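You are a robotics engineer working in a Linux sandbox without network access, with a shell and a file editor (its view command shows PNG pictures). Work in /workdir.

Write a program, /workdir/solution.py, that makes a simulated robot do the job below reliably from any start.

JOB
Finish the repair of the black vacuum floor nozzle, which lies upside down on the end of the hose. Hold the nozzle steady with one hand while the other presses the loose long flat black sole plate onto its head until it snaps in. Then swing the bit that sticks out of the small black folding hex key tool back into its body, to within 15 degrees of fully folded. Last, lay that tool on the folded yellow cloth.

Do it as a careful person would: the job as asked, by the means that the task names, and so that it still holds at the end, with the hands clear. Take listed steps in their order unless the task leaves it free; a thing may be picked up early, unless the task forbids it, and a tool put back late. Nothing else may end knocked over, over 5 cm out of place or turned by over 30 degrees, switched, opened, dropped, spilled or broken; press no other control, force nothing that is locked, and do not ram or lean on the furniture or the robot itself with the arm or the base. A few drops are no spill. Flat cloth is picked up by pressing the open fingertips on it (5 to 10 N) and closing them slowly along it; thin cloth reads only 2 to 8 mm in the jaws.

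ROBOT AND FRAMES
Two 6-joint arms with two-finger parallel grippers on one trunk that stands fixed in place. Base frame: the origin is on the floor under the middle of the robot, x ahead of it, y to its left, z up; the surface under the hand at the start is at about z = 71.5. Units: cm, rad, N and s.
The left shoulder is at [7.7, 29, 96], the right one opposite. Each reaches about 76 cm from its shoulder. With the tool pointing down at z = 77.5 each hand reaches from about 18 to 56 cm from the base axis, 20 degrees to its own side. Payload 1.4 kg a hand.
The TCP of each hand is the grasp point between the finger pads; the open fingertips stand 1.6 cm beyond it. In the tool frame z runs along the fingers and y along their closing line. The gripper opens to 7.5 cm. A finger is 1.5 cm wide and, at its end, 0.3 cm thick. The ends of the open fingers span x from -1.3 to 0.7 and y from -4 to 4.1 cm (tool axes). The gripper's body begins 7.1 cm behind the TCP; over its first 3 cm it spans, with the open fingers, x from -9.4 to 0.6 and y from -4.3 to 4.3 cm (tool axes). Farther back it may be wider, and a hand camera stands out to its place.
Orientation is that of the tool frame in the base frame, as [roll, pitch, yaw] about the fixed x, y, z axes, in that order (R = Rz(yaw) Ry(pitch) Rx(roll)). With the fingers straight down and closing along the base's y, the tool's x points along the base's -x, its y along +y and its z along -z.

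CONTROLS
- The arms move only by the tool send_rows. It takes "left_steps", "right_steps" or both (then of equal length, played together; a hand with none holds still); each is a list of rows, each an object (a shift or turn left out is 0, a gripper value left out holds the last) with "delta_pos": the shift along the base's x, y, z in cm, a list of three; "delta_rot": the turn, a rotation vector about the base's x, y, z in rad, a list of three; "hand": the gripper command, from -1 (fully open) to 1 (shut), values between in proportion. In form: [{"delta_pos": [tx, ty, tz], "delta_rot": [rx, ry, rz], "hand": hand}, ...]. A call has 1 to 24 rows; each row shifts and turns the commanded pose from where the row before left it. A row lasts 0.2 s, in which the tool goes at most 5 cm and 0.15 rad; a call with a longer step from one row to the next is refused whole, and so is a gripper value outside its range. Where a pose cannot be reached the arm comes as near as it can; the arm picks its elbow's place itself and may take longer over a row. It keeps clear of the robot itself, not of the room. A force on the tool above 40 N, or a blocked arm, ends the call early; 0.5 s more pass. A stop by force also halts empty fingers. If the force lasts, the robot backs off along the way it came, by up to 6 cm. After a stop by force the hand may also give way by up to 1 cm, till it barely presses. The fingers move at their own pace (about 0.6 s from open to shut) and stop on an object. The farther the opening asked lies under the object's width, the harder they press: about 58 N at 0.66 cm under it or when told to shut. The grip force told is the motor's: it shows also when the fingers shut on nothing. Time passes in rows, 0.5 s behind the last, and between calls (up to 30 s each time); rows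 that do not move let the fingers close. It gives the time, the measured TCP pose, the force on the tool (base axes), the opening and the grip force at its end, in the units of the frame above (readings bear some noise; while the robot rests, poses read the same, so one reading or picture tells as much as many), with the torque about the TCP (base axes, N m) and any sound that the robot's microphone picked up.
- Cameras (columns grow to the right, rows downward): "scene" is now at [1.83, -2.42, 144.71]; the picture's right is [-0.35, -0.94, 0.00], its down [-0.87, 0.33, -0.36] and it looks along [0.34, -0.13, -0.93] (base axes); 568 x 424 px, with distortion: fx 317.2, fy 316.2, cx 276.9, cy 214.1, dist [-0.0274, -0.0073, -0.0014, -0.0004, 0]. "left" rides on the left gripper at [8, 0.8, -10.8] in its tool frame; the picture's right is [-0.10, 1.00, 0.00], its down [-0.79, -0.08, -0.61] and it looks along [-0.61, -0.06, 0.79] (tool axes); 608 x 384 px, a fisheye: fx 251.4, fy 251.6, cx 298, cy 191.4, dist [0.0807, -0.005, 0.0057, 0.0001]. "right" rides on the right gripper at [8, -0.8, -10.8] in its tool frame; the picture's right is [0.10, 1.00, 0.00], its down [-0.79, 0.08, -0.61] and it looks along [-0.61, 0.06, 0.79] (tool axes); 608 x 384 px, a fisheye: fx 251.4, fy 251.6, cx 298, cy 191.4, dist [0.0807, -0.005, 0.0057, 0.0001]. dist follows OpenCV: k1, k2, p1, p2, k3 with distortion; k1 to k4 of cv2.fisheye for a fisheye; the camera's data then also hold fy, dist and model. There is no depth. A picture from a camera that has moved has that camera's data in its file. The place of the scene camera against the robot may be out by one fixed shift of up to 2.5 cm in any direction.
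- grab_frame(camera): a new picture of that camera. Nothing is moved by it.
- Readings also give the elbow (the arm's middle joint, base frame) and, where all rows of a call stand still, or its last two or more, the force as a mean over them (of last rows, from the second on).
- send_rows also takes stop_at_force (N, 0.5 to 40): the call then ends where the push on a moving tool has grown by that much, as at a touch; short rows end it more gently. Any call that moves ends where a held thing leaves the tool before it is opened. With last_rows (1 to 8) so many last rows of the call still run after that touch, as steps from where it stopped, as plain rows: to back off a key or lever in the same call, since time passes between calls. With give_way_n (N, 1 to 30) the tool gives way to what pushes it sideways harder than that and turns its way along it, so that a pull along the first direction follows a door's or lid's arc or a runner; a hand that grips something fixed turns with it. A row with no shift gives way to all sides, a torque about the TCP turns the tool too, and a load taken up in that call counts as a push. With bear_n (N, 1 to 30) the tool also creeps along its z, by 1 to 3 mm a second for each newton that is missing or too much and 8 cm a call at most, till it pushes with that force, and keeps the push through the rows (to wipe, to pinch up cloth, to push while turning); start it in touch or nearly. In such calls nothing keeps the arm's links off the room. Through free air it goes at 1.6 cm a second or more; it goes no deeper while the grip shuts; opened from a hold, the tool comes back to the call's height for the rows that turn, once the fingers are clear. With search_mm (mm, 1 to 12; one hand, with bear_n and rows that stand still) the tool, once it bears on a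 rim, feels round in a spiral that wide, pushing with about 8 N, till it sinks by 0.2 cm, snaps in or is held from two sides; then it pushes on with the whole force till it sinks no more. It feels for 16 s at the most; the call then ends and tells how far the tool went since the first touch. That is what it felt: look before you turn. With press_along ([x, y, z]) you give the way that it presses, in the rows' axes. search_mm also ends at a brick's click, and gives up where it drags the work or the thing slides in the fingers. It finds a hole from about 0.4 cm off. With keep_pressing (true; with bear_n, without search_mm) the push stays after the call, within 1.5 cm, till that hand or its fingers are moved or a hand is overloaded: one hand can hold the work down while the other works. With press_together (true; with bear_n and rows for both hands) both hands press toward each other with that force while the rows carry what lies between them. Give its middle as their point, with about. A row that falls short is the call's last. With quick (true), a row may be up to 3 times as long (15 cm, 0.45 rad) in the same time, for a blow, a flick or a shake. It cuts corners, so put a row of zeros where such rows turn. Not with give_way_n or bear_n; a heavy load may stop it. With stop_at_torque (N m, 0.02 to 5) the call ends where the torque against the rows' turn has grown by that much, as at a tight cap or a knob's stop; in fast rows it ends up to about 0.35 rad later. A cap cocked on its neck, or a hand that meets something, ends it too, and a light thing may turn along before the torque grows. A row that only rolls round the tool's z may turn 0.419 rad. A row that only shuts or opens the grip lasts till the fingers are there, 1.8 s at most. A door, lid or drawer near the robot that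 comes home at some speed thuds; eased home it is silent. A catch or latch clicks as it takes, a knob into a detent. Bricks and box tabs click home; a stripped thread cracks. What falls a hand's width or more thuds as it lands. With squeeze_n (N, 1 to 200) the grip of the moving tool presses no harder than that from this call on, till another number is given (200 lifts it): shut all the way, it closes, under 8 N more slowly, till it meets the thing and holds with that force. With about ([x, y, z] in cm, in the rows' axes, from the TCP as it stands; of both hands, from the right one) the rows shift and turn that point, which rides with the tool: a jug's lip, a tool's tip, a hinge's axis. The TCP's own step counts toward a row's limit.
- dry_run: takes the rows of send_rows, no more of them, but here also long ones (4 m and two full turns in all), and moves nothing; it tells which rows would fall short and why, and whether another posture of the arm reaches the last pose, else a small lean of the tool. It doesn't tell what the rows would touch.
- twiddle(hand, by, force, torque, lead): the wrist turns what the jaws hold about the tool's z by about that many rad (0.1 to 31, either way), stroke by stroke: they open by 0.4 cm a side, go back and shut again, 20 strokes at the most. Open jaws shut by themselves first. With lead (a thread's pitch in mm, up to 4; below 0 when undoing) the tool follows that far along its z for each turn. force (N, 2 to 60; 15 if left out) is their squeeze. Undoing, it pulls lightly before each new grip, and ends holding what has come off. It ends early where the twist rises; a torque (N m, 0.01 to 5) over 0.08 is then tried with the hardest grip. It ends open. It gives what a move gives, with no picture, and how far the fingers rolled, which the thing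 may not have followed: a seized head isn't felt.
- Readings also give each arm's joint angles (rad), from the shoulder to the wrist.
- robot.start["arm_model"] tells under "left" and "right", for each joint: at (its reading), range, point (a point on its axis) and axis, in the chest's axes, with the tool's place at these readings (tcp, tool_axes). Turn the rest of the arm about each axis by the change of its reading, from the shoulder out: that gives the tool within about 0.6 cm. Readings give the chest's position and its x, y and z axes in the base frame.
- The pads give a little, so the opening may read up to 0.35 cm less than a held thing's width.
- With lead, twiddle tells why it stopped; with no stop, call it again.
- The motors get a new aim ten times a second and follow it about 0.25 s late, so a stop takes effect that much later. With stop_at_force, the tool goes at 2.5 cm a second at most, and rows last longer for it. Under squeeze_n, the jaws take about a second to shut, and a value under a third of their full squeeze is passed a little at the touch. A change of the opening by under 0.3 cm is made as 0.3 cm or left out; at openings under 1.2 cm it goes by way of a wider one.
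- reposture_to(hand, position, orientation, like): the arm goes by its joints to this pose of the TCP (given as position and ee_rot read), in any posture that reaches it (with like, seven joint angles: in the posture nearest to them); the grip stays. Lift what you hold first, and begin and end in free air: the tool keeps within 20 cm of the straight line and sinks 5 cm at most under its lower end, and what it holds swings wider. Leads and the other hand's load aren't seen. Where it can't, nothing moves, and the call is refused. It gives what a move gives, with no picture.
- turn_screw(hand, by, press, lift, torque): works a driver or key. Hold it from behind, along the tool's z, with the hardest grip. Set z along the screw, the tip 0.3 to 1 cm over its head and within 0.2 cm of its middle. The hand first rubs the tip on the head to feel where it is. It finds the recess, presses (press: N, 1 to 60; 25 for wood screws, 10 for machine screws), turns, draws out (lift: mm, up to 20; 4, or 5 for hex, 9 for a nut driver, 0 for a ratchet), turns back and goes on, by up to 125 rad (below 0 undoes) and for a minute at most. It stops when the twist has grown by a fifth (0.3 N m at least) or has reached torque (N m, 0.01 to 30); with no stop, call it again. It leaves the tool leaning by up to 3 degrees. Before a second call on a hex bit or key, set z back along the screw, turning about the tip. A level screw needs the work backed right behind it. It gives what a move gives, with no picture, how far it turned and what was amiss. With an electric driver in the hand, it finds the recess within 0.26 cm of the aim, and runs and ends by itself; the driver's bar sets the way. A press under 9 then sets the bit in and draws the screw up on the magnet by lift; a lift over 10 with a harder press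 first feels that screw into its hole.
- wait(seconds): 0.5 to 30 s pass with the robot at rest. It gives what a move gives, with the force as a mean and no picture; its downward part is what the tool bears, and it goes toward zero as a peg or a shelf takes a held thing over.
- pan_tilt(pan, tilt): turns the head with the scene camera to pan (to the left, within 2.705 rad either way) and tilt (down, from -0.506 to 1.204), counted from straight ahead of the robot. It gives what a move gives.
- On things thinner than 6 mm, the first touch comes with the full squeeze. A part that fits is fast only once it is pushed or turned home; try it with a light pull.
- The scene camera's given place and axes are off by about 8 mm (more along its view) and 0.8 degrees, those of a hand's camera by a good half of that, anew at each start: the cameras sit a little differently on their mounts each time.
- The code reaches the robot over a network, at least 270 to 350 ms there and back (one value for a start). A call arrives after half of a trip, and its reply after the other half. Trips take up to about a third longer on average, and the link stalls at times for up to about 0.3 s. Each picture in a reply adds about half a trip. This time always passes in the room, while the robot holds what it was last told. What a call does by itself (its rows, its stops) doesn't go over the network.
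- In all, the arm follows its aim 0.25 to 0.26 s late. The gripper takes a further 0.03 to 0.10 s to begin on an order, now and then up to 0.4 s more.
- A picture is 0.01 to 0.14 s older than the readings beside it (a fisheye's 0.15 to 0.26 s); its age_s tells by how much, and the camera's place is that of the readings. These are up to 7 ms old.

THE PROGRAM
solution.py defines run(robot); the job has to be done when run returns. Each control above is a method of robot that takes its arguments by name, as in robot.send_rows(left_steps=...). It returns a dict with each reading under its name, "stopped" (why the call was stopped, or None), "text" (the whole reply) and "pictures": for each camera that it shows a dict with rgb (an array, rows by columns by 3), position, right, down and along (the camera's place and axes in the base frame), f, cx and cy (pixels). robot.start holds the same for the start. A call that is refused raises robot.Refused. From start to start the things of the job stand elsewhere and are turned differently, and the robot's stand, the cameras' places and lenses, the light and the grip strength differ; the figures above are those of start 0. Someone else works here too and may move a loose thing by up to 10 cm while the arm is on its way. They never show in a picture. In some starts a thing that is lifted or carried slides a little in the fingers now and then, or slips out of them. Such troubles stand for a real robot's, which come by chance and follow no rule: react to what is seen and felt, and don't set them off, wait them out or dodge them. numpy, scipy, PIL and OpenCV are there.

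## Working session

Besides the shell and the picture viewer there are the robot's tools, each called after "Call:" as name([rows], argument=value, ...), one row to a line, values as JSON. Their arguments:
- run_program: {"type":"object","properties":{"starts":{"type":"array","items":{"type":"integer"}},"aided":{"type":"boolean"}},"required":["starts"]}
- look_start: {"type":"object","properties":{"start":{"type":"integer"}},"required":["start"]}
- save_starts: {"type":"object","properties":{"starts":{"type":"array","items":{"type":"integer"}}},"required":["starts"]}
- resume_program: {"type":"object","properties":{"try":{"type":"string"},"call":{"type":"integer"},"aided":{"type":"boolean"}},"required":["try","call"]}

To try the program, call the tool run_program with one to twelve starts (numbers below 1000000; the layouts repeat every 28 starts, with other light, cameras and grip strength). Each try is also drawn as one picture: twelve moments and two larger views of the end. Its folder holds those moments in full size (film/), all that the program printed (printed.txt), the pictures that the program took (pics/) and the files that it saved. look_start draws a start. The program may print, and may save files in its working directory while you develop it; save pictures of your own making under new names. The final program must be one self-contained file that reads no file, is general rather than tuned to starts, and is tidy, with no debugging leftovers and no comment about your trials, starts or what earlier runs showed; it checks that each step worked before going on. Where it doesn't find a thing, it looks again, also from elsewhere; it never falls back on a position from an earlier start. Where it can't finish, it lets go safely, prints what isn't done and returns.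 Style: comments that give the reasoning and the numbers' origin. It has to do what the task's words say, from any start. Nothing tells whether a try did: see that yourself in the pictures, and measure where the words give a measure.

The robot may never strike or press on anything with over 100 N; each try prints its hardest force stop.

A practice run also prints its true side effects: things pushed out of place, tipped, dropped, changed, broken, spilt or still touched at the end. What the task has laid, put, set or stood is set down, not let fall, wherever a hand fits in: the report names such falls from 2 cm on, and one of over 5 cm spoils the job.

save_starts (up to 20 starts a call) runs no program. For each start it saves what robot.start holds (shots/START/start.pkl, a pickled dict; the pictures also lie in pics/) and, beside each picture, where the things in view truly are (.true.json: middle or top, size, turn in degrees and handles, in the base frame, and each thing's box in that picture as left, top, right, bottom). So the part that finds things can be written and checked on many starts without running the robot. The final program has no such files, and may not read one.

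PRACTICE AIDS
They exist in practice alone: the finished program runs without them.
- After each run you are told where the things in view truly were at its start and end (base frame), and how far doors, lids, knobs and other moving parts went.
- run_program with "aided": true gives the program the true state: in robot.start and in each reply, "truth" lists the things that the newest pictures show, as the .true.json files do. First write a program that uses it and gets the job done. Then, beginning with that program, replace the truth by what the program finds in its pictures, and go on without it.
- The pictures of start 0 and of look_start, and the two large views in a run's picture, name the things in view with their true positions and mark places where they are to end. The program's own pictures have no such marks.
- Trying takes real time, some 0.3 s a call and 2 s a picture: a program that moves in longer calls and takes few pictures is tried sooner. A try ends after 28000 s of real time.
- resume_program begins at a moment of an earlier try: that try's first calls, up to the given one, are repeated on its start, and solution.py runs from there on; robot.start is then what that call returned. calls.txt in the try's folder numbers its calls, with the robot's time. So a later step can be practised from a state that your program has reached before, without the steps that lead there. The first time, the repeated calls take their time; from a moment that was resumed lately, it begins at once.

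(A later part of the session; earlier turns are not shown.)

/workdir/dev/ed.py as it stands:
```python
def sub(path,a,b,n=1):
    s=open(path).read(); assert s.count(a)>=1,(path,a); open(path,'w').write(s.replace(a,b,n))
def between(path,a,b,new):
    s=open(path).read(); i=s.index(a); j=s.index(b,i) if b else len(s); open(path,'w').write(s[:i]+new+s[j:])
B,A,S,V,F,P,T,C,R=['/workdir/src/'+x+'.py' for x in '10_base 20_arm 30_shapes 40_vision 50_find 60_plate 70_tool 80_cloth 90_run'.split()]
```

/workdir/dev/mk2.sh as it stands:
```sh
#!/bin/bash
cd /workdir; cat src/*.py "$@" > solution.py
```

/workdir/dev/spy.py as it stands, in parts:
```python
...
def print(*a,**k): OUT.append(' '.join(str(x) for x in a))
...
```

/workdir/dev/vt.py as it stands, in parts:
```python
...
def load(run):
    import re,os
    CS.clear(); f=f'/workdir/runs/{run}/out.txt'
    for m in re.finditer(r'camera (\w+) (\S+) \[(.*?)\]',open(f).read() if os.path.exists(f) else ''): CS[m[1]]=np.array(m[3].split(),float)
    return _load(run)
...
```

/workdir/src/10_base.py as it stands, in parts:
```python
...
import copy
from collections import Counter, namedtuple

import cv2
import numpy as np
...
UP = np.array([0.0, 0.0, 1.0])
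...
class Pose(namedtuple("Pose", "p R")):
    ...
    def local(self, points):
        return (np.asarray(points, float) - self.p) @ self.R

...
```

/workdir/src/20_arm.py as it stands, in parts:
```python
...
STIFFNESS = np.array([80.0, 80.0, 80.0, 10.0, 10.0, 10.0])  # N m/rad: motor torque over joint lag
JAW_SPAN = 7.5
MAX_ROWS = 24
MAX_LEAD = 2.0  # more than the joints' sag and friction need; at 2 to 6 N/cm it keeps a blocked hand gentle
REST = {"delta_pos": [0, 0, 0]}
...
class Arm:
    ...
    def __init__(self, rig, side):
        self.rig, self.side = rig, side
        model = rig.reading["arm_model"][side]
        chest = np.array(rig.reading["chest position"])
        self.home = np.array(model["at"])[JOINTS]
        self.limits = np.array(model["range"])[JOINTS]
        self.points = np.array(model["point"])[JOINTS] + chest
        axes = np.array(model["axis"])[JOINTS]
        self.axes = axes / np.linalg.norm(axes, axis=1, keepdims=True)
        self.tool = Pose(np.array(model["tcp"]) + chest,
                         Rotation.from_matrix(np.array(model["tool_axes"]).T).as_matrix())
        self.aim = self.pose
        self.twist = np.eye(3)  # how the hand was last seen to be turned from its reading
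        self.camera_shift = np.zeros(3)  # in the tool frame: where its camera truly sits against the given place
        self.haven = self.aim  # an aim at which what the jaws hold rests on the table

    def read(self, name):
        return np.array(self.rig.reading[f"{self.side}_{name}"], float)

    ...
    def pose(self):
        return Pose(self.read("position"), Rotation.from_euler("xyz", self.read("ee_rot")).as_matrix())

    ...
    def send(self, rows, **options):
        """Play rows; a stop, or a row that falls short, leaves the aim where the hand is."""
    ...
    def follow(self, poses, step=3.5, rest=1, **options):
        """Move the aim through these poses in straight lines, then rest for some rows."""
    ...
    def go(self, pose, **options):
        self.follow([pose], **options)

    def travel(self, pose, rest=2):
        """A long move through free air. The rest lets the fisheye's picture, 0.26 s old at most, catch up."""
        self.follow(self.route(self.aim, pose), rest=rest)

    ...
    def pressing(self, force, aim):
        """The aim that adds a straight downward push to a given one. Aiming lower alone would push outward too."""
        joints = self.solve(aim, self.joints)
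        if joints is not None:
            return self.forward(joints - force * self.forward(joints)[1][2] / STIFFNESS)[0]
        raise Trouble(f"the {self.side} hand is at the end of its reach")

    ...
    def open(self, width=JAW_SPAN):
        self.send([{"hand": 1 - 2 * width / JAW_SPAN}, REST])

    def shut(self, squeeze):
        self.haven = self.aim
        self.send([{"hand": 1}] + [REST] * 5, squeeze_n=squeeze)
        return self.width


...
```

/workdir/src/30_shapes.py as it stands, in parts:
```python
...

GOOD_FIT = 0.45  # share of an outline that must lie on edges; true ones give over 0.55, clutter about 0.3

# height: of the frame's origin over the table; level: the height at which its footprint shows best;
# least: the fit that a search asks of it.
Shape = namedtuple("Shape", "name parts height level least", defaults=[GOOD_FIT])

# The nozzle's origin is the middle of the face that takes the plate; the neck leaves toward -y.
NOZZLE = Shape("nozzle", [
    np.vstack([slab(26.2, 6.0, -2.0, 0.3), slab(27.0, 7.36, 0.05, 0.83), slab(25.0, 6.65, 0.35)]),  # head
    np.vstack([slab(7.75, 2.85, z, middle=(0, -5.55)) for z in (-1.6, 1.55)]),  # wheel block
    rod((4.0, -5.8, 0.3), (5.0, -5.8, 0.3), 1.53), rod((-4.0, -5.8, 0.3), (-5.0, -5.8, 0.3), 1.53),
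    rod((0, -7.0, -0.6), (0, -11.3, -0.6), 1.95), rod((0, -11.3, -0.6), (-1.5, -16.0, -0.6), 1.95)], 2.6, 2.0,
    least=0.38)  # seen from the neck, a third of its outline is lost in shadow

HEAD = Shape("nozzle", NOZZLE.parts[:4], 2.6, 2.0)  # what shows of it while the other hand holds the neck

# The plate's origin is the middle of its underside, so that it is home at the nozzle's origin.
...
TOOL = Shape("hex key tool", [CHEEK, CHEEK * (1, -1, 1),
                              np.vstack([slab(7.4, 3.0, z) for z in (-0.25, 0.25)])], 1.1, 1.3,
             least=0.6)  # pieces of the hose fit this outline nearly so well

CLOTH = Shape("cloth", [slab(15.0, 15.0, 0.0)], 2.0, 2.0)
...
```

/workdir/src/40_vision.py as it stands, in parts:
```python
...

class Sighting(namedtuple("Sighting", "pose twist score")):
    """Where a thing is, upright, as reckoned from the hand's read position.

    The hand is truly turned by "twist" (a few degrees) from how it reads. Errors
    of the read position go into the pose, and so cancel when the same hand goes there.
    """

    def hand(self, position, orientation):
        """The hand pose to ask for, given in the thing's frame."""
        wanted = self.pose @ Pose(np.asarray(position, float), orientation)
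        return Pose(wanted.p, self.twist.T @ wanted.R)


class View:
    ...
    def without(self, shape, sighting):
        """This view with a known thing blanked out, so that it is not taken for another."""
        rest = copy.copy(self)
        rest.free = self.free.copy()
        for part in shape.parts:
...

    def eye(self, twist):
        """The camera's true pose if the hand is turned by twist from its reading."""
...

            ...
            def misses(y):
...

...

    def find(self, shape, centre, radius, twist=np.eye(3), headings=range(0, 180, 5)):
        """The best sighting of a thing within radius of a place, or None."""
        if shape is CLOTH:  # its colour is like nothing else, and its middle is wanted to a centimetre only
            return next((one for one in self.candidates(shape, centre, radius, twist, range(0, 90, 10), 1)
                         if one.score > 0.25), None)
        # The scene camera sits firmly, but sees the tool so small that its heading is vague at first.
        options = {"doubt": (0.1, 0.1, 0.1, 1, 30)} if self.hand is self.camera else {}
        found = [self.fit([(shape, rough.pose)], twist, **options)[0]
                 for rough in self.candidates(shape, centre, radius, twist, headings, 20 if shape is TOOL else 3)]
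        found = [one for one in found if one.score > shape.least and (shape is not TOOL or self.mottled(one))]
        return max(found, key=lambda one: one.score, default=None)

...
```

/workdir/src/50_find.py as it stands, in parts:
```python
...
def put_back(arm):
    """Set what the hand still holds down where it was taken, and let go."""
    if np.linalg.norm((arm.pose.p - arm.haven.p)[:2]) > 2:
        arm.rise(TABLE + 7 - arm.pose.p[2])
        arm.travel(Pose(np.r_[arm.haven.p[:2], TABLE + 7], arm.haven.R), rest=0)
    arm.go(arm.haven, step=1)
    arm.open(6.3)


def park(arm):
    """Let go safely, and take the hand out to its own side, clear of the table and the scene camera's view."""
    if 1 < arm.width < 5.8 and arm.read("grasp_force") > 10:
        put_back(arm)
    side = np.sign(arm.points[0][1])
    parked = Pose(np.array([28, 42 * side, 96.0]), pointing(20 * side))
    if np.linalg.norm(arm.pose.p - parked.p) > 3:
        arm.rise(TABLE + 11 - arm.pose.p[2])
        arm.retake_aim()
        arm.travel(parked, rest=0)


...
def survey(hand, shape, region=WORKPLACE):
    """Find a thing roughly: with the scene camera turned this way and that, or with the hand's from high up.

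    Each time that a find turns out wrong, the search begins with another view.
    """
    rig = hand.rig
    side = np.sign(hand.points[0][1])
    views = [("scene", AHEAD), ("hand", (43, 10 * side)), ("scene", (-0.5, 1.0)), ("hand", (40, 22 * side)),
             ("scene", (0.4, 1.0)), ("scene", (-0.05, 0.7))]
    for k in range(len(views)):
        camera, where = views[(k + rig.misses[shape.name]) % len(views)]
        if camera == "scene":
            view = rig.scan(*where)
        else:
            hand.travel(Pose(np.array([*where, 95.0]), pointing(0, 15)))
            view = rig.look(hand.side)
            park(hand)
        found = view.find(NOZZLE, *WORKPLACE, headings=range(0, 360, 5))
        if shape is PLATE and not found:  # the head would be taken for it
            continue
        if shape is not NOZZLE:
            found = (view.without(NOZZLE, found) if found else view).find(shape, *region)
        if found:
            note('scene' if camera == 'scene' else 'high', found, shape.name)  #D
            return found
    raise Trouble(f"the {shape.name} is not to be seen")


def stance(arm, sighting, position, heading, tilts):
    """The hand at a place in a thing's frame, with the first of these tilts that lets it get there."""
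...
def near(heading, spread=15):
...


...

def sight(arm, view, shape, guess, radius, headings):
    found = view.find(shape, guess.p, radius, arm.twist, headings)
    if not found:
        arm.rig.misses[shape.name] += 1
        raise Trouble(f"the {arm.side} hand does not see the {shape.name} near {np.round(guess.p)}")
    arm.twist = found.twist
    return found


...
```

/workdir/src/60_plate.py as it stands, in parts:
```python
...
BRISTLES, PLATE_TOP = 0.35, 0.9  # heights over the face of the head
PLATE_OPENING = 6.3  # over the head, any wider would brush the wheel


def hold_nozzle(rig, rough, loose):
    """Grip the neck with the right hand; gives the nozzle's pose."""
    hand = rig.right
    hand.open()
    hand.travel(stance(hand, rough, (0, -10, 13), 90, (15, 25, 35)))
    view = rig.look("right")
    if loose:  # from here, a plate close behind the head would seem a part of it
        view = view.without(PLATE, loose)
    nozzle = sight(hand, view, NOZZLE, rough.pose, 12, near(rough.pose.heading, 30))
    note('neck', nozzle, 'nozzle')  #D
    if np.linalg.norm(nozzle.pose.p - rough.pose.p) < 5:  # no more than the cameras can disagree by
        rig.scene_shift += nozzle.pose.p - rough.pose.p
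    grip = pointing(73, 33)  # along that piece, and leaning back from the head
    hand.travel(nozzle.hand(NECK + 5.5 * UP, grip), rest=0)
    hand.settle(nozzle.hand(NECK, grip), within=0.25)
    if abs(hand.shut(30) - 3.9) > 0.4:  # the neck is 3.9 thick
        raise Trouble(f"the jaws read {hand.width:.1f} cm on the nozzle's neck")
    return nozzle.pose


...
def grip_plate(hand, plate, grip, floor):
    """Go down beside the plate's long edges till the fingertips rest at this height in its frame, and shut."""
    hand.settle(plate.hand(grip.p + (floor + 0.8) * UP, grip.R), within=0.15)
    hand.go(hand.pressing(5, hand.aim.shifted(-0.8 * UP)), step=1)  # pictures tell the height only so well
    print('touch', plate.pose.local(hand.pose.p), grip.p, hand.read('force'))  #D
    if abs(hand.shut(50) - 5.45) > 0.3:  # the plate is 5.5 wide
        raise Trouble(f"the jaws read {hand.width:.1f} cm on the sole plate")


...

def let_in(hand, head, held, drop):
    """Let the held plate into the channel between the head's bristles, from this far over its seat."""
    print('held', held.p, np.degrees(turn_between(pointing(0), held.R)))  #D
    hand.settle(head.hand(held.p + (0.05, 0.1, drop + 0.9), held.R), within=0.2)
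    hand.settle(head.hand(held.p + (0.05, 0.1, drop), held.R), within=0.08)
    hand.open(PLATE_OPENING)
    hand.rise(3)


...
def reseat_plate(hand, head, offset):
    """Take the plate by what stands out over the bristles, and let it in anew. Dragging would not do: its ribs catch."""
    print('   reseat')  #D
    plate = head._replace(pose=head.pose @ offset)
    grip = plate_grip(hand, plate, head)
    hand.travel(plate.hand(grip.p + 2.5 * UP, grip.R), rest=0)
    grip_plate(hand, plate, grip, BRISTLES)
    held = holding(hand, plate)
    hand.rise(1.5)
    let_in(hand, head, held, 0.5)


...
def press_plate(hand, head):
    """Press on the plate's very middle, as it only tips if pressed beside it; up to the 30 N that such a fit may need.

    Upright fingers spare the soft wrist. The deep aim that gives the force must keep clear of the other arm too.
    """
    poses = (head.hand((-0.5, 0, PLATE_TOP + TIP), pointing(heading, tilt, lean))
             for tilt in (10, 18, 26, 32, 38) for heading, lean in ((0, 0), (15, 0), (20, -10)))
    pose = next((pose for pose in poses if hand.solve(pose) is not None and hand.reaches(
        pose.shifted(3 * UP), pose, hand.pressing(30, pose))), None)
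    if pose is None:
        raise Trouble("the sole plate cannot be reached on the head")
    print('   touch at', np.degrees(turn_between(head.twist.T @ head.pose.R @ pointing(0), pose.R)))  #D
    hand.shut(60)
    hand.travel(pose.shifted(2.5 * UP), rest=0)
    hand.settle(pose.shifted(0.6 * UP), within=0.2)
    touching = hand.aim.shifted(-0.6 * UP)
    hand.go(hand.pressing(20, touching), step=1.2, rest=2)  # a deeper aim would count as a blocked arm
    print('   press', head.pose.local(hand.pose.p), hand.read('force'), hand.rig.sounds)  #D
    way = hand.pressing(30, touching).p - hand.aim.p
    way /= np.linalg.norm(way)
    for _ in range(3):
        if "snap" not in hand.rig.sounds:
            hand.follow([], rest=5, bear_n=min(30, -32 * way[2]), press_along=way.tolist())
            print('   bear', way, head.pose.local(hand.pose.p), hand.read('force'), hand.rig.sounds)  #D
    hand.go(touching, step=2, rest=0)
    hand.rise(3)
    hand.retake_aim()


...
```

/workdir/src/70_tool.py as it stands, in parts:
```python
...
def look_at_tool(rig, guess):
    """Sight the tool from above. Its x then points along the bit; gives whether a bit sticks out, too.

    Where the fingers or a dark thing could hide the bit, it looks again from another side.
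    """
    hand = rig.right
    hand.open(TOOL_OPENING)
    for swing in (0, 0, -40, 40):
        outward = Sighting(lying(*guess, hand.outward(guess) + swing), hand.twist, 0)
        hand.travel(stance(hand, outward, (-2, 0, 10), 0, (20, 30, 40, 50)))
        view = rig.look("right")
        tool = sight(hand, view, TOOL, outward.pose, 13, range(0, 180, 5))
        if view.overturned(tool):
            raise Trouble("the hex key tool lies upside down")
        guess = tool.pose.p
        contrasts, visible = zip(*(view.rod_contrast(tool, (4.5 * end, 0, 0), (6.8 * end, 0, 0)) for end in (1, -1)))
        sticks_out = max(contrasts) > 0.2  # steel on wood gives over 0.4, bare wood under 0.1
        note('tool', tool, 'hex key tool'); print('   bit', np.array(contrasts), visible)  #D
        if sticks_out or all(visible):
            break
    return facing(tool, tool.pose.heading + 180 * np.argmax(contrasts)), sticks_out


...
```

View /workdir/view/a.png

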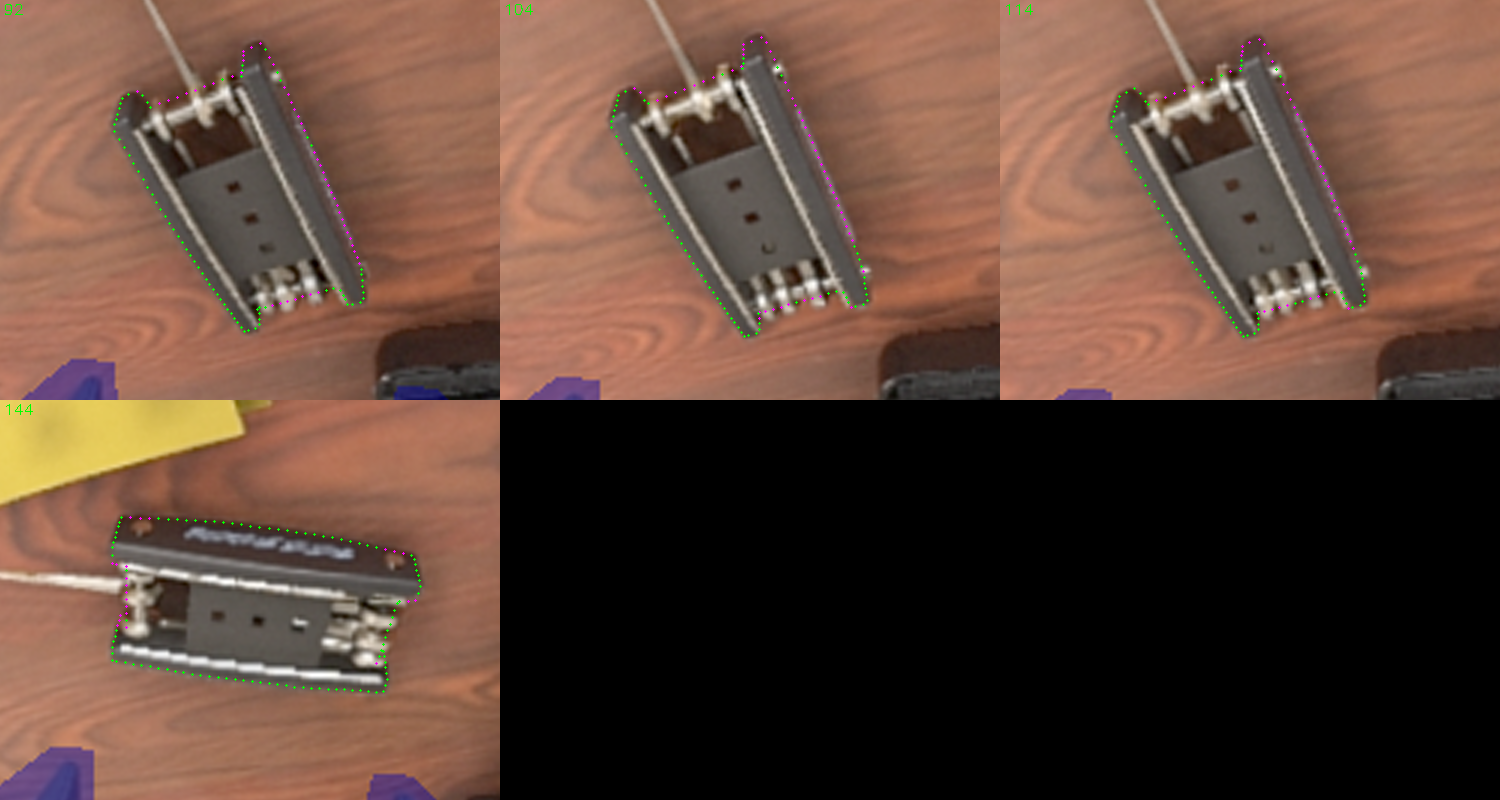

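```bash
cd /workdir; cat > /tmp/e.py <<'E'
exec(open('/workdir/dev/ed.py').read())
sub(S,'''GOOD_FIT = 0.45  # share of an outline that must lie on edges; true ones give over 0.55, clutter about 0.3

# height: of the frame's origin over the table; level: the height at which its footprint shows best;
# least: the fit that a search asks of it.
Shape = namedtuple("Shape", "name parts height level least", defaults=[GOOD_FIT])
''','''# height: of the frame's origin over the table; level: the height at which its footprint shows best.
Shape = namedtuple("Shape", "name parts height level")
''')
sub(S,''', 2.6, 2.0,
    least=0.38)  # seen from the neck, a third of its outline is lost in shadow
''',', 2.6, 2.0)\n')
sub(S,'HEAD = Shape("nozzle", NOZZLE.parts[:4], 2.6, 2.0)','HEAD = NOZZLE._replace(parts=NOZZLE.parts[:4])')
sub(S,''', 1.1, 1.3,
             least=0.6)  # pieces of the hose fit this outline nearly so well
''',', 1.1, 1.3)\n')
sub(V,'class Sighting(','''GOOD_FIT = 0.45  # share of an outline that must lie on edges; true ones give over 0.55, clutter about 0.3


class Sighting(''')
sub(V,'twist=np.eye(3), headings=range(0, 180, 5)):','twist=np.eye(3), headings=range(0, 180, 5), least=GOOD_FIT):')
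sub(V,'one.score > shape.least','one.score > least')
sub(F,'''        if shape is not NOZZLE:
            found = (view.without(NOZZLE, found) if found else view).find(shape, *region)
''','''        if shape is not NOZZLE:  # from afar, pieces of the hose fit the tool's outline up to 0.58
            rest = view.without(NOZZLE, found) if found else view
            found = rest.find(shape, *region, least=0.6 if shape is TOOL else GOOD_FIT)
''')
sub(F,'''def sight(arm, view, shape, guess, radius, headings):
    found = view.find(shape, guess.p, radius, arm.twist, headings)
''','''def sight(arm, view, shape, guess, radius, headings, least=GOOD_FIT):
    found = view.find(shape, guess.p, radius, arm.twist, headings, least)
''')
sub(P,'''    nozzle = sight(hand, view, NOZZLE, rough.pose, 12, near(rough.pose.heading, 30))
''','''    nozzle = sight(hand, view, NOZZLE, rough.pose, 12, near(rough.pose.heading, 30), 0.38)  # its rear wall lies in shadow
''')
sub(T,'''        hand.travel(stance(hand, outward, (-2, 0, 10), 0, (20, 30, 40, 50)))
''','''        aside = (0, 4, -4)[rig.misses[TOOL.name] % 3]  # after a miss, another viewpoint
        hand.travel(stance(hand, outward, (-2, aside, 10), 0, (20, 30, 40, 50)))
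''')
# jaws' state
sub(A,'''        self.haven = self.aim  # an aim at which what the jaws hold rests on the table
''','''        self.haven = None  # while the jaws are shut: an aim at which what they hold rests on its support
''')
sub(A,'''        self.send([{"hand": 1 - 2 * width / JAW_SPAN}, REST])
''','''        self.send([{"hand": 1 - 2 * width / JAW_SPAN}, REST])
        self.haven = None
''')
sub(F,'''    if 1 < arm.width < 5.8 and arm.read("grasp_force") > 10:
''','''    if arm.haven and arm.width > 1:
''')
sub(F,"    arm.open(6.3)\n","    arm.open(min(arm.width + 1, JAW_SPAN))\n")
sub(P,'''    hand.travel(plate.hand(grip.p + 2.5 * UP, grip.R), rest=0)
    grip_plate(hand, plate, grip, BRISTLES)
''','''    hand.open(5.95)  # so the fingertips come down on the bristles' ridges, 2.85 to 3.2 from the middle, not outside
    hand.travel(plate.hand(grip.p + 2.5 * UP, grip.R), rest=0)
    grip_plate(hand, plate, grip, BRISTLES)
''')
sub(P,"abs(hand.shut(50) - 5.45) > 0.3:  # the plate is 5.5 wide","abs(hand.shut(50) - 5.35) > 0.25:  # the plate is 5.5 wide, and the pads give a little")
sub(P,'''def let_in(hand, head, held, drop):
    """Let the held plate into the channel between the head's bristles, from this far over its seat."""
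''','''def let_in(hand, head, held, drop):
    """Let the held plate into the channel between the head's bristles, from this far over its seat.

    The aim is a little toward the front row of bristles, off which the plate slides in; on the rear row it would ride.
    """
''')
sub(P,"(0.05, 0.1, drop + 0.9)","(0.05, 0.2, drop + 0.9)"); sub(P,"(0.05, 0.1, drop)","(0.05, 0.2, drop)")
between(P,'''    way = hand.pressing(30, touching).p''','''    hand.go(touching, step=2, rest=0)''','''    if "snap" not in hand.rig.sounds:
        way = hand.pressing(30, touching).p - hand.aim.p
        way /= np.linalg.norm(way)
        with suppress(Trouble):  # at full stretch the arm ends this as blocked, which only lets the force off
            hand.follow([], rest=15, bear_n=min(30, -32 * way[2]), press_along=way.tolist())
        print('   bear', way, head.pose.local(hand.pose.p), hand.read('force'), hand.rig.sounds)  #D
''')
sub(B,"from collections import Counter, namedtuple\n","from collections import Counter, namedtuple\nfrom contextlib import suppress\n")
E
python3 /tmp/e.py; dev/mk2.sh dev/spy.py; python3 - <<'E'
import pickle,glob,numpy as np
w=[]
for d in glob.glob('/workdir/runs/03[2-6]_*')+glob.glob('/workdir/runs/040_*'):
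    for t,c,k,o in pickle.load(open(d+'/log.pkl','rb')):
        if t in('shut<fetch_plate','shut<grip_plate'): w.append(o['left_width'])
print(sorted(w))
E
```

```text
[5.33, 5.34, 5.45, 5.45, 5.45, 5.46, 5.46, 5.46, 5.46, 5.46, 5.46, 5.46, 5.46, 5.46, 5.46, 5.46, 5.46, 5.46, 5.46, 5.46, 5.47, 5.47, 5.47, 5.47, 5.47, 5.47, 5.47, 5.47, 5.47, 5.48, 5.48, 5.48, 5.48, 5.5, 5.8]
```

```bash
cd /workdir; cat > /tmp/e.py <<'E'
exec(open('/workdir/dev/ed.py').read())
sub(P,"abs(hand.shut(50) - 5.35) > 0.25","abs(hand.shut(50) - 5.4) > 0.2")
sub(P,"PLATE_OPENING = 6.3  # over the head, any wider would brush the wheel\n","")
sub(P,"PLATE_OPENING","RELEASE",9)
sub(F,"    arm.open(min(arm.width + 1, JAW_SPAN))\n","    arm.open(RELEASE)\n")
sub(A,"JAW_SPAN = 7.5\n","JAW_SPAN = 7.5\nRELEASE = 6.3  # an opening that frees any of the things; over the nozzle's head, a wider one would brush a wheel\n")
E
python3 /tmp/e.py; dev/mk2.sh dev/spy.py; grep -n "6\.3" src/*.py
```

```text
src/20_arm.py:6:RELEASE = 6.3  # an opening that frees any of the things; over the nozzle's head, a wider one would brush a wheel
```

Call:
run_program(starts=[2013,15,20,25,3001,3002,3003,3004], aided=true)

```text
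start 2013: the program ran to its end; ended at 326 s after 218 calls; force stops 0; side effects: none; picture: runs/041_start2013/film.png
truly, at the start (base frame, cm): vacuum floor nozzle middle [48.8, -1.5, 73.5], turned 105.0 degrees; nozzle head middle [57.2, 2.9, 72.8], turned to 0.0 degrees (shut -14.0, open 14.0); fold-out cross-head bit middle [56.9, -22.7, 72.5], turned to 178.0 degrees (shut 0.0, open 180.0); folding hex key tool middle [60.9, -19.2, 72.6], turned 134.0 degrees; folded cleaning cloth middle [43.1, -27.6, 72.5], turned -135.0 degrees; vacuum hose handle middle [34.3, -13.0, 73.4], turned 105.0 degrees; steel parts dish middle [47.7, -44.2, 72.3], turned -131.0 degrees; far nozzle wheel middle [54.9, -4.0, 74.4], turned to 0.0 degrees (shut 0.0, open 360.0); near nozzle wheel middle [49.9, 3.4, 74.4], turned to 0.0 degrees (shut 0.0, open 360.0)
truly, at the end (base frame, cm): vacuum floor nozzle middle [48.8, -1.4, 73.5], turned 105.0 degrees; nozzle head middle [57.3, 3.0, 72.8], turned to -0.0 degrees (shut -14.0, open 14.0); fold-out cross-head bit middle [40.5, -27.1, 74.3], turned to 12.8 degrees (shut 0.0, open 180.0); folding hex key tool middle [41.9, -27.2, 74.6], turned 92.0 degrees; folded cleaning cloth middle [43.2, -27.2, 72.5], turned -135.0 degrees; three millimetre hex key middle [39.8, -26.4, 74.7], turned to 0.1 degrees (shut 0.0, open 180.0); six millimetre hex key middle [44.0, -26.6, 74.7], turned to 0.1 degrees (shut 0.0, open 180.0); steel parts dish middle [47.7, -44.2, 72.3], turned -131.0 degrees; vacuum hose handle middle [34.4, -13.0, 73.4], turned 105.0 degrees
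truly, parts that move: nozzle head turns from -14 (shut) to 14 (open) degrees: 0 at the start, 0 to 0 on the way, -0 at the end; fold-out cross-head bit turns from 0 (shut) to 180 (open) degrees: 178 at the start, 12.7 to 180 on the way, 12.8 at the end; far nozzle wheel turns from 0 (shut) to 360 (open) degrees: 0 at the start, 0 to 0 on the way, 0 at the end; near nozzle wheel turns from 0 (shut) to 360 (open) degrees: 0 at the start, 0 to 0 on the way, 0 at the end; two millimetre hex key turns from 0 (shut) to 180 (open) degrees: 0 at the start, 0 to 0.1 on the way, 0.1 at the end; six millimetre hex key turns from 0 (shut) to 180 (open) degrees: 0 at the start, 0 to 0.1 on the way, 0.1 at the end; three millimetre hex key turns from 0 (shut) to 180 (open) degrees: 0 at the start, 0 to 0.1 on the way, 0.1 at the end; five millimetre hex key turns from 0 (shut) to 180 (open) degrees: 0 at the start, 0 to 0.1 on the way, 0.1 at the end
Done: the sole plate is snapped in, and the folded tool lies on the cloth.

start 15: the program ran to its end; ended at 331 s after 214 calls; force stops 0; side effects: none; picture: runs/041_start15/film.png
truly, at the start (base frame, cm): vacuum floor nozzle middle [45.2, 2.1, 73.5], turned 105.0 degrees; nozzle head middle [53.7, 6.5, 72.8], turned to 0.0 degrees (shut -14.0, open 14.0); fold-out cross-head bit middle [58.9, -14.3, 72.5], turned to 178.0 degrees (shut 0.0, open 180.0); folding hex key tool middle [55.7, -18.4, 72.6], turned -35.0 degrees; folded cleaning cloth middle [39.6, -24.0, 72.5], turned -135.0 degrees; vacuum hose handle middle [30.8, -9.4, 73.4], turned 105.0 degrees; steel parts dish middle [44.2, -40.7, 72.3], turned -131.0 degrees; far nozzle wheel middle [51.4, -0.5, 74.4], turned to 0.0 degrees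 (shut 0.0, open 360.0); near nozzle wheel middle [46.4, 6.9, 74.4], turned to 0.0 degrees (shut 0.0, open 360.0)
truly, at the end (base frame, cm): vacuum floor nozzle middle [45.2, 2.2, 73.5], turned 105.0 degrees; nozzle head middle [53.7, 6.6, 72.8], turned to -0.0 degrees (shut -14.0, open 14.0); fold-out cross-head bit middle [40.5, -24.4, 74.3], turned to 11.6 degrees (shut 0.0, open 180.0); folding hex key tool middle [39.1, -24.5, 74.6], turned -79.0 degrees; folded cleaning cloth middle [39.6, -24.0, 72.5], turned -135.0 degrees; six millimetre hex key middle [37.1, -25.4, 74.7], turned to 0.1 degrees (shut 0.0, open 180.0); five millimetre hex key middle [37.0, -24.6, 74.7], turned to 0.1 degrees (shut 0.0, open 180.0); steel parts dish middle [44.2, -40.7, 72.3], turned -131.0 degrees; four millimetre hex key middle [36.9, -23.9, 74.7], turned to 0.1 degrees (shut 0.0, open 180.0); plastic chip middle [15.2, -22.7, 71.6], turned -165.0 degrees; vacuum hose handle middle [30.8, -9.4, 73.4], turned 105.0 degrees
truly, parts that move: nozzle head turns from -14 (shut) to 14 (open) degrees: 0 at the start, -0.1 to 0.6 on the way, -0 at the end; fold-out cross-head bit turns from 0 (shut) to 180 (open) degrees: 178 at the start, 11.5 to 180 on the way, 11.6 at the end; far nozzle wheel turns from 0 (shut) to 360 (open) degrees: 0 at the start, 0 to 0 on the way, 0 at the end; near nozzle wheel turns from 0 (shut) to 360 (open) degrees: 0 at the start, 0 to 0 on the way, 0 at the end; six millimetre hex key turns from 0 (shut) to 180 (open) degrees: 0 at the start, 0 to 0.1 on the way, 0.1 at the end; five millimetre hex key turns from 0 (shut) to 180 (open) degrees: 0 at the start, 0 to 0.1 on the way, 0.1 at the end; fan speed knob turns from 0 (shut) to 100 (open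) degrees: 0 at the start, 0 to 0 on the way, 0 at the end; three millimetre hex key turns from 0 (shut) to 180 (open) degrees: 0 at the start, 0 to 0.1 on the way, 0.1 at the end
Done: the sole plate is snapped in, and the folded tool lies on the cloth.

start 20: the program ran to its end; ended at 385 s after 237 calls; force stops 0; side effects: none; picture: runs/041_start20/film.png
truly, at the start (base frame, cm): vacuum floor nozzle middle [45.2, 2.1, 73.5], turned 105.0 degrees; nozzle head middle [53.7, 6.5, 72.8], turned to 0.0 degrees (shut -14.0, open 14.0); fold-out cross-head bit middle [62.1, -18.2, 72.5], turned to 178.0 degrees (shut 0.0, open 180.0); folding hex key tool middle [59.5, -13.7, 72.6], turned -148.0 degrees; folded cleaning cloth middle [39.6, -24.0, 72.5], turned -135.0 degrees; near nozzle wheel middle [46.4, 6.9, 74.4], turned to 0.0 degrees (shut 0.0, open 360.0); vacuum hose handle middle [30.8, -9.4, 73.4], turned 105.0 degrees; far nozzle wheel middle [51.4, -0.5, 74.4], turned to 0.0 degrees (shut 0.0, open 360.0); six millimetre hex key middle [57.9, -12.2, 72.7], turned to 0.0 degrees (shut 0.0, open 180.0); five millimetre hex key middle [58.6, -11.7, 72.7], turned to 0.0 degrees (shut 0.0, open 180.0); steel parts dish middle [44.2, -40.7, 72.3], turned -131.0 degrees; nozzle sole plate middle [63.0, 14.9, 72.0], turned -135.0 degrees; black hand vacuum plug middle [71.1, -28.6, 73.4], turned 110.0 degrees; hand vacuum dust cup middle [75.1, 10.9, 76.8], turned -140.0 degrees; clear-handled screwdriver middle [76.3, 17.2, 72.0], turned -144.0 degrees
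truly, at the end (base frame, cm): vacuum floor nozzle middle [45.2, 2.3, 73.5], turned 106.0 degrees; nozzle head middle [53.6, 6.8, 72.8], turned to -0.0 degrees (shut -14.0, open 14.0); fold-out cross-head bit middle [37.2, -24.1, 74.3], turned to 12.9 degrees (shut 0.0, open 180.0); folding hex key tool middle [38.6, -24.1, 74.6], turned 98.0 degrees; folded cleaning cloth middle [39.6, -24.0, 72.5], turned -135.0 degrees; two millimetre hex key middle [36.6, -25.3, 74.7], turned to 0.1 degrees (shut 0.0, open 180.0); steel parts dish middle [44.2, -40.7, 72.3], turned -131.0 degrees; three millimetre hex key middle [36.3, -23.4, 74.7], turned to 0.1 degrees (shut 0.0, open 180.0); five millimetre hex key middle [40.7, -24.1, 74.7], turned to 0.1 degrees (shut 0.0, open 180.0); six millimetre hex key middle [40.5, -23.2, 74.7], turned to 0.1 degrees (shut 0.0, open 180.0); vacuum hose handle middle [30.8, -9.3, 73.4], turned 105.0 degrees; near nozzle wheel middle [46.3, 7.2, 74.4], turned to -0.0 degrees (shut 0.0, open 360.0)
truly, parts that move: nozzle head turns from -14 (shut) to 14 (open) degrees: 0 at the start, -0.1 to 0 on the way, -0 at the end; fold-out cross-head bit turns from 0 (shut) to 180 (open) degrees: 178 at the start, 12.8 to 180 on the way, 12.9 at the end; near nozzle wheel turns from 0 (shut) to 360 (open) degrees: 0 at the start, 0 to 0 on the way, -0 at the end; far nozzle wheel turns from 0 (shut) to 360 (open) degrees: 0 at the start, 0 to 0 on the way, -0 at the end; six millimetre hex key turns from 0 (shut) to 180 (open) degrees: 0 at the start, 0 to 0.1 on the way, 0.1 at the end; five millimetre hex key turns from 0 (shut) to 180 (open) degrees: 0 at the start, 0 to 0.1 on the way, 0.1 at the end; four millimetre hex key turns from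 0 (shut) to 180 (open) degrees: 0 at the start, 0 to 0.1 on the way, 0.1 at the end; two millimetre hex key turns from 0 (shut) to 180 (open) degrees: 0 at the start, 0 to 0.1 on the way, 0.1 at the end
snapping the sole plate in: stopped in row 3 (left hand): the held thing left the tool; the commanded pose is now the measured one
Done: the sole plate is snapped in, and the folded tool lies on the cloth.

start 25: the program ran to its end; ended at 366 s after 250 calls; force stops 0; side effects: none; picture: runs/041_start25/film.png
truly, at the start (base frame, cm): vacuum floor nozzle middle [48.8, -1.5, 73.5], turned 105.0 degrees; nozzle head middle [57.2, 2.9, 72.8], turned to 0.0 degrees (shut -14.0, open 14.0); fold-out cross-head bit middle [56.9, -22.7, 72.5], turned to 178.0 degrees (shut 0.0, open 180.0); folding hex key tool middle [60.9, -19.2, 72.6], turned 134.0 degrees; folded cleaning cloth middle [43.1, -27.6, 72.5], turned -135.0 degrees; steel parts dish middle [47.7, -44.2, 72.3], turned -131.0 degrees; vacuum hose handle middle [34.3, -13.0, 73.4], turned 105.0 degrees; plastic chip middle [18.7, -26.2, 71.6], turned -165.0 degrees; far nozzle wheel middle [54.9, -4.0, 74.4], turned to 0.0 degrees (shut 0.0, open 360.0); black hand vacuum plug middle [74.6, -32.2, 73.4], turned 110.0 degrees; near nozzle wheel middle [49.9, 3.4, 74.4], turned to 0.0 degrees (shut 0.0, open 360.0)
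truly, at the end (base frame, cm): vacuum floor nozzle middle [48.8, -1.3, 73.5], turned 105.0 degrees; nozzle head middle [57.3, 3.1, 72.8], turned to -0.0 degrees (shut -14.0, open 14.0); fold-out cross-head bit middle [41.5, -27.3, 74.3], turned to 12.8 degrees (shut 0.0, open 180.0); folding hex key tool middle [42.9, -27.4, 74.6], turned 93.0 degrees; folded cleaning cloth middle [42.8, -27.8, 72.5], turned -135.0 degrees; three millimetre hex key middle [40.8, -26.6, 74.7], turned to 0.2 degrees (shut 0.0, open 180.0); six millimetre hex key middle [45.0, -26.7, 74.7], turned to 0.2 degrees (shut 0.0, open 180.0); steel parts dish middle [47.7, -44.2, 72.3], turned -131.0 degrees; vacuum hose handle middle [34.4, -12.9, 73.4], turned 105.0 degrees; plastic chip middle [33.0, -4.8, 71.6], turned -165.0 degrees
truly, parts that move: nozzle head turns from -14 (shut) to 14 (open) degrees: 0 at the start, 0 to 0 on the way, -0 at the end; fold-out cross-head bit turns from 0 (shut) to 180 (open) degrees: 178 at the start, 12.7 to 180 on the way, 12.8 at the end; far nozzle wheel turns from 0 (shut) to 360 (open) degrees: 0 at the start, 0 to 0 on the way, 0 at the end; near nozzle wheel turns from 0 (shut) to 360 (open) degrees: 0 at the start, 0 to 0 on the way, 0 at the end; hand vacuum switch turns from -11 (shut) to 11 (open) degrees: -11 at the start, -11 to -11 on the way, -11 at the end; six millimetre hex key turns from 0 (shut) to 180 (open) degrees: 0 at the start, 0 to 0.2 on the way, 0.2 at the end; three millimetre hex key turns from 0 (shut) to 180 (open) degrees: 0 at the start, 0 to 0.2 on the way, 0.2 at the end; five millimetre hex key turns from 0 (shut) to 180 (open) degrees: 0 at the start, 0 to 1 on the way, 1 at the end
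folding the bit: stopped in row 2 (right hand): the held thing left the tool; the commanded pose is now the measured one
Done: the sole plate is snapped in, and the folded tool lies on the cloth.

start 3001: the program ran to its end; ended at 333 s after 205 calls; force stops 0; side effects: none; picture: runs/041_start3001/film.png
truly, at the start (base frame, cm): vacuum floor nozzle middle [45.2, 2.1, 73.5], turned 105.0 degrees; nozzle head middle [53.7, 6.5, 72.8], turned to 0.0 degrees (shut -14.0, open 14.0); fold-out cross-head bit middle [58.7, -17.9, 72.5], turned to 178.0 degrees (shut 0.0, open 180.0); folding hex key tool middle [56.2, -13.2, 72.6], turned -150.0 degrees; folded cleaning cloth middle [39.6, -24.0, 72.5], turned -135.0 degrees; vacuum hose handle middle [30.8, -9.4, 73.4], turned 105.0 degrees; near nozzle wheel middle [46.4, 6.9, 74.4], turned to 0.0 degrees (shut 0.0, open 360.0); plastic chip middle [15.2, -22.7, 71.6], turned -165.0 degrees; far nozzle wheel middle [51.4, -0.5, 74.4], turned to 0.0 degrees (shut 0.0, open 360.0); five millimetre hex key middle [55.4, -11.3, 72.7], turned to 0.0 degrees (shut 0.0, open 180.0); steel parts dish middle [44.2, -40.7, 72.3], turned -131.0 degrees; nozzle sole plate middle [63.0, 14.9, 72.0], turned -135.0 degrees; black hand vacuum plug middle [71.1, -28.6, 73.4], turned 110.0 degrees
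truly, at the end (base frame, cm): vacuum floor nozzle middle [45.3, 2.0, 73.5], turned 105.0 degrees; nozzle head middle [53.7, 6.5, 72.8], turned to 0.0 degrees (shut -14.0, open 14.0); fold-out cross-head bit middle [38.2, -24.1, 74.3], turned to 12.8 degrees (shut 0.0, open 180.0); folding hex key tool middle [39.7, -24.1, 74.6], turned 99.0 degrees; folded cleaning cloth middle [39.5, -24.0, 72.5], turned -135.0 degrees; two millimetre hex key middle [37.7, -25.3, 74.7], turned to 0.1 degrees (shut 0.0, open 180.0); steel parts dish middle [44.2, -40.7, 72.3], turned -131.0 degrees; three millimetre hex key middle [37.4, -23.5, 74.7], turned to 0.1 degrees (shut 0.0, open 180.0); four millimetre hex key middle [41.9, -24.7, 74.7], turned to 0.1 degrees (shut 0.0, open 180.0); five millimetre hex key middle [41.8, -24.1, 74.7], turned to 0.1 degrees (shut 0.0, open 180.0); six millimetre hex key middle [41.6, -23.2, 74.7], turned to 0.1 degrees (shut 0.0, open 180.0); plastic chip middle [15.2, -22.7, 71.6], turned -165.0 degrees; vacuum hose handle middle [30.8, -9.5, 73.4], turned 105.0 degrees
truly, parts that move: nozzle head turns from -14 (shut) to 14 (open) degrees: 0 at the start, 0 to 0.1 on the way, 0 at the end; fold-out cross-head bit turns from 0 (shut) to 180 (open) degrees: 178 at the start, 12.7 to 180 on the way, 12.8 at the end; near nozzle wheel turns from 0 (shut) to 360 (open) degrees: 0 at the start, 0 to 0 on the way, 0 at the end; far nozzle wheel turns from 0 (shut) to 360 (open) degrees: 0 at the start, 0 to 0 on the way, 0 at the end; five millimetre hex key turns from 0 (shut) to 180 (open) degrees: 0 at the start, 0 to 0.1 on the way, 0.1 at the end; six millimetre hex key turns from 0 (shut) to 180 (open) degrees: 0 at the start, 0 to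 0.1 on the way, 0.1 at the end; four millimetre hex key turns from 0 (shut) to 180 (open) degrees: 0 at the start, 0 to 0.1 on the way, 0.1 at the end; three millimetre hex key turns from 0 (shut) to 180 (open) degrees: 0 at the start, 0 to 0.1 on the way, 0.1 at the end
laying the tool on the cloth: right hand out of reach, approached as far as the arm can: row 1 (row 1: the arm can't take that pose from this posture; short by 0.0 cm and 0.07 rad)
Done: the sole plate is snapped in, and the folded tool lies on the cloth.

start 3002: the program ran to its end; ended at 324 s after 221 calls; force stops 0; side effects: none; picture: runs/041_start3002/film.png
truly, at the start (base frame, cm): vacuum floor nozzle middle [48.8, -1.5, 73.5], turned 105.0 degrees; nozzle head middle [57.2, 2.9, 72.8], turned to 0.0 degrees (shut -14.0, open 14.0); fold-out cross-head bit middle [51.7, -20.1, 72.5], turned to 178.0 degrees (shut 0.0, open 180.0); folding hex key tool middle [56.8, -18.8, 72.6], turned 106.0 degrees; folded cleaning cloth middle [43.1, -27.6, 72.5], turned -135.0 degrees; vacuum hose handle middle [34.3, -13.0, 73.4], turned 105.0 degrees; steel parts dish middle [47.7, -44.2, 72.3], turned -131.0 degrees; far nozzle wheel middle [54.9, -4.0, 74.4], turned to 0.0 degrees (shut 0.0, open 360.0); near nozzle wheel middle [49.9, 3.4, 74.4], turned to 0.0 degrees (shut 0.0, open 360.0)
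truly, at the end (base frame, cm): vacuum floor nozzle middle [48.6, -0.8, 73.5], turned 105.0 degrees; nozzle head middle [57.1, 3.6, 72.8], turned to -0.0 degrees (shut -14.0, open 14.0); fold-out cross-head bit middle [41.4, -27.5, 74.3], turned to 12.6 degrees (shut 0.0, open 180.0); folding hex key tool middle [42.8, -27.5, 74.6], turned 97.0 degrees; folded cleaning cloth middle [43.0, -27.7, 72.5], turned -135.0 degrees; three millimetre hex key middle [40.6, -26.8, 74.7], turned to 0.1 degrees (shut 0.0, open 180.0); steel parts dish middle [47.7, -44.2, 72.3], turned -131.0 degrees; vacuum hose handle middle [34.3, -12.5, 73.4], turned 106.0 degrees
truly, parts that move: nozzle head turns from -14 (shut) to 14 (open) degrees: 0 at the start, -0.5 to 0 on the way, -0 at the end; fold-out cross-head bit turns from 0 (shut) to 180 (open) degrees: 178 at the start, 12.5 to 180 on the way, 12.6 at the end; far nozzle wheel turns from 0 (shut) to 360 (open) degrees: 0 at the start, 0 to 0 on the way, 0 at the end; near nozzle wheel turns from 0 (shut) to 360 (open) degrees: 0 at the start, 0 to 0 on the way, 0 at the end; three millimetre hex key turns from 0 (shut) to 180 (open) degrees: 0 at the start, 0 to 0.1 on the way, 0.1 at the end; six millimetre hex key turns from 0 (shut) to 180 (open) degrees: 0 at the start, 0 to 0.1 on the way, 0.1 at the end; five millimetre hex key turns from 0 (shut) to 180 (open) degrees: 0 at the start, 0 to 0.1 on the way, 0.1 at the end; two millimetre hex key turns from 0 (shut) to 180 (open) degrees: 0 at the start, 0 to 0.1 on the way, 0.1 at the end
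Done: the sole plate is snapped in, and the folded tool lies on the cloth.

start 3003: the program ran to its end; ended at 289 s after 182 calls; force stops 0; side effects: none; picture: runs/041_start3003/film.png
truly, at the start (base frame, cm): vacuum floor nozzle middle [45.2, 2.1, 73.5], turned 105.0 degrees; nozzle head middle [53.7, 6.5, 72.8], turned to 0.0 degrees (shut -14.0, open 14.0); fold-out cross-head bit middle [58.9, -9.7, 72.5], turned to 178.0 degrees (shut 0.0, open 180.0); folding hex key tool middle [54.7, -12.9, 72.6], turned -51.0 degrees; folded cleaning cloth middle [39.6, -24.0, 72.5], turned -135.0 degrees; vacuum hose handle middle [30.8, -9.4, 73.4], turned 105.0 degrees; far nozzle wheel middle [51.4, -0.5, 74.4], turned to 0.0 degrees (shut 0.0, open 360.0); near nozzle wheel middle [46.4, 6.9, 74.4], turned to 0.0 degrees (shut 0.0, open 360.0); steel parts dish middle [44.2, -40.7, 72.3], turned -131.0 degrees
truly, at the end (base frame, cm): vacuum floor nozzle middle [45.2, 2.3, 73.5], turned 105.0 degrees; nozzle head middle [53.7, 6.6, 72.8], turned to -0.0 degrees (shut -14.0, open 14.0); fold-out cross-head bit middle [37.7, -23.7, 74.3], turned to 12.0 degrees (shut 0.0, open 180.0); folding hex key tool middle [39.1, -23.7, 74.6], turned 99.0 degrees; folded cleaning cloth middle [39.6, -23.8, 72.5], turned -135.0 degrees; two millimetre hex key middle [37.2, -24.9, 74.7], turned to 0.1 degrees (shut 0.0, open 180.0); steel parts dish middle [44.2, -40.7, 72.3], turned -131.0 degrees; three millimetre hex key middle [36.9, -23.0, 74.7], turned to 0.1 degrees (shut 0.0, open 180.0); five millimetre hex key middle [41.2, -23.6, 74.7], turned to 0.1 degrees (shut 0.0, open 180.0); six millimetre hex key middle [41.1, -22.7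, 74.7], turned to 0.1 degrees (shut 0.0, open 180.0); vacuum hose handle middle [30.8, -9.3, 73.4], turned 105.0 degrees
truly, parts that move: nozzle head turns from -14 (shut) to 14 (open) degrees: 0 at the start, -0.2 to 0 on the way, -0 at the end; fold-out cross-head bit turns from 0 (shut) to 180 (open) degrees: 178 at the start, 11.9 to 180 on the way, 12 at the end; far nozzle wheel turns from 0 (shut) to 360 (open) degrees: 0 at the start, 0 to 0 on the way, 0 at the end; near nozzle wheel turns from 0 (shut) to 360 (open) degrees: 0 at the start, 0 to 0 on the way, 0 at the end; six millimetre hex key turns from 0 (shut) to 180 (open) degrees: 0 at the start, 0 to 0.1 on the way, 0.1 at the end; five millimetre hex key turns from 0 (shut) to 180 (open) degrees: 0 at the start, 0 to 0.1 on the way, 0.1 at the end; four millimetre hex key turns from 0 (shut) to 180 (open) degrees: 0 at the start, 0 to 0.1 on the way, 0.1 at the end; three millimetre hex key turns from 0 (shut) to 180 (open) degrees: 0 at the start, 0 to 0.1 on the way, 0.1 at the end
Done: the sole plate is snapped in, and the folded tool lies on the cloth.

start 3004: the program ran to its end; ended at 293 s after 186 calls; force stops 0; side effects: none; picture: runs/041_start3004/film.png
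truly, at the start (base frame, cm): vacuum floor nozzle middle [35.5, -1.5, 73.5], turned 150.0 degrees; nozzle head middle [38.4, 7.6, 72.8], turned to 0.0 degrees (shut -14.0, open 14.0); folding hex key tool middle [51.6, -6.8, 72.6], turned 0.0 degrees; folded cleaning cloth middle [50.0, -24.0, 72.5], turned -90.0 degrees; vacuum hose handle middle [33.4, -19.9, 73.4], turned 150.0 degrees; near nozzle wheel middle [32.9, 2.7, 74.4], turned to 0.0 degrees (shut 0.0, open 360.0); nozzle sole plate middle [39.0, 20.1, 72.0], turned -90.0 degrees; far nozzle wheel middle [41.7, 1.0, 74.4], turned to 0.0 degrees (shut 0.0, open 360.0); hand vacuum dust cup middle [50.4, 25.8, 76.8], turned -95.0 degrees; hand vacuum switch middle [58.9, 25.0, 86.4], turned to -11.0 degrees (shut -11.0, open 11.0); six millimetre hex key middle [52.2, -8.9, 72.7], turned to 0.0 degrees (shut 0.0, open 180.0); clear-handled screwdriver middle [46.8, 31.1, 72.0], turned -99.0 degrees; fan speed knob middle [53.0, 39.4, 97.5], turned to 0.0 degrees (shut 0.0, open 100.0); fan front grille middle [54.5, 45.2, 87.0], turned -91.0 degrees; silver hand vacuum middle [66.7, 24.3, 79.7], turned -95.0 degrees; black-handled paint brush middle [46.0, 43.7, 72.1], turned -89.0 degrees
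truly, at the end (base frame, cm): vacuum floor nozzle middle [35.4, -1.5, 73.5], turned 150.0 degrees; nozzle head middle [38.2, 7.6, 72.8], turned to -0.0 degrees (shut -14.0, open 14.0); fold-out cross-head bit middle [51.8, -23.9, 74.3], turned to 12.4 degrees (shut 0.0, open 180.0); folding hex key tool middle [50.5, -23.7, 74.6], turned -87.0 degrees; folded cleaning cloth middle [50.1, -24.5, 72.5], turned -90.0 degrees; fan speed knob middle [53.0, 39.4, 97.5], turned to 0.0 degrees (shut 0.0, open 100.0); fan front grille middle [54.5, 45.2, 87.0], turned -91.0 degrees; black dusting brush attachment middle [43.2, 49.9, 73.4], turned -86.0 degrees; clear-handled screwdriver middle [46.8, 31.1, 72.0], turned -99.0 degrees; black-handled paint brush middle [46.0, 43.7, 72.1], turned -89.0 degrees; vacuum hose handle middle [33.4, -19.8, 73.4], turned 150.0 degrees; fan rotor middle [58.7, 45.2, 87.0], turned to -0.0 degrees (shut 0.0, open 360.0); six millimetre hex key middle [48.4, -24.4, 74.7], turned to 0.1 degrees (shut 0.0, open 180.0); five millimetre hex key middle [48.3, -23.5, 74.7], turned to 0.1 degrees (shut 0.0, open 180.0); yellow desk fan middle [60.2, 45.1, 86.2], turned -91.0 degrees; four millimetre hex key middle [48.3, -22.9, 74.7], turned to 0.1 degrees (shut 0.0, open 180.0)
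truly, parts that move: nozzle head turns from -14 (shut) to 14 (open) degrees: 0 at the start, 0 to 0 on the way, -0 at the end; near nozzle wheel turns from 0 (shut) to 360 (open) degrees: 0 at the start, 0 to 0 on the way, 0 at the end; far nozzle wheel turns from 0 (shut) to 360 (open) degrees: 0 at the start, 0 to 0 on the way, 0 at the end; hand vacuum switch turns from -11 (shut) to 11 (open) degrees: -11 at the start, -11 to -11 on the way, -11 at the end; six millimetre hex key turns from 0 (shut) to 180 (open) degrees: 0 at the start, 0 to 0.1 on the way, 0.1 at the end; fan speed knob turns from 0 (shut) to 100 (open) degrees: 0 at the start, 0 to 0 on the way, 0 at the end; fan rotor turns from 0 (shut) to 360 (open) degrees: -0 at the start, -0 to -0 on the way, -0 at the end; fold-out cross-head bit turns from 0 (shut) to 180 (open) degrees: 178 at the start, 12.3 to 180 on the way, 12.4 at the end
Done: the sole plate is snapped in, and the folded tool lies on the cloth.
```

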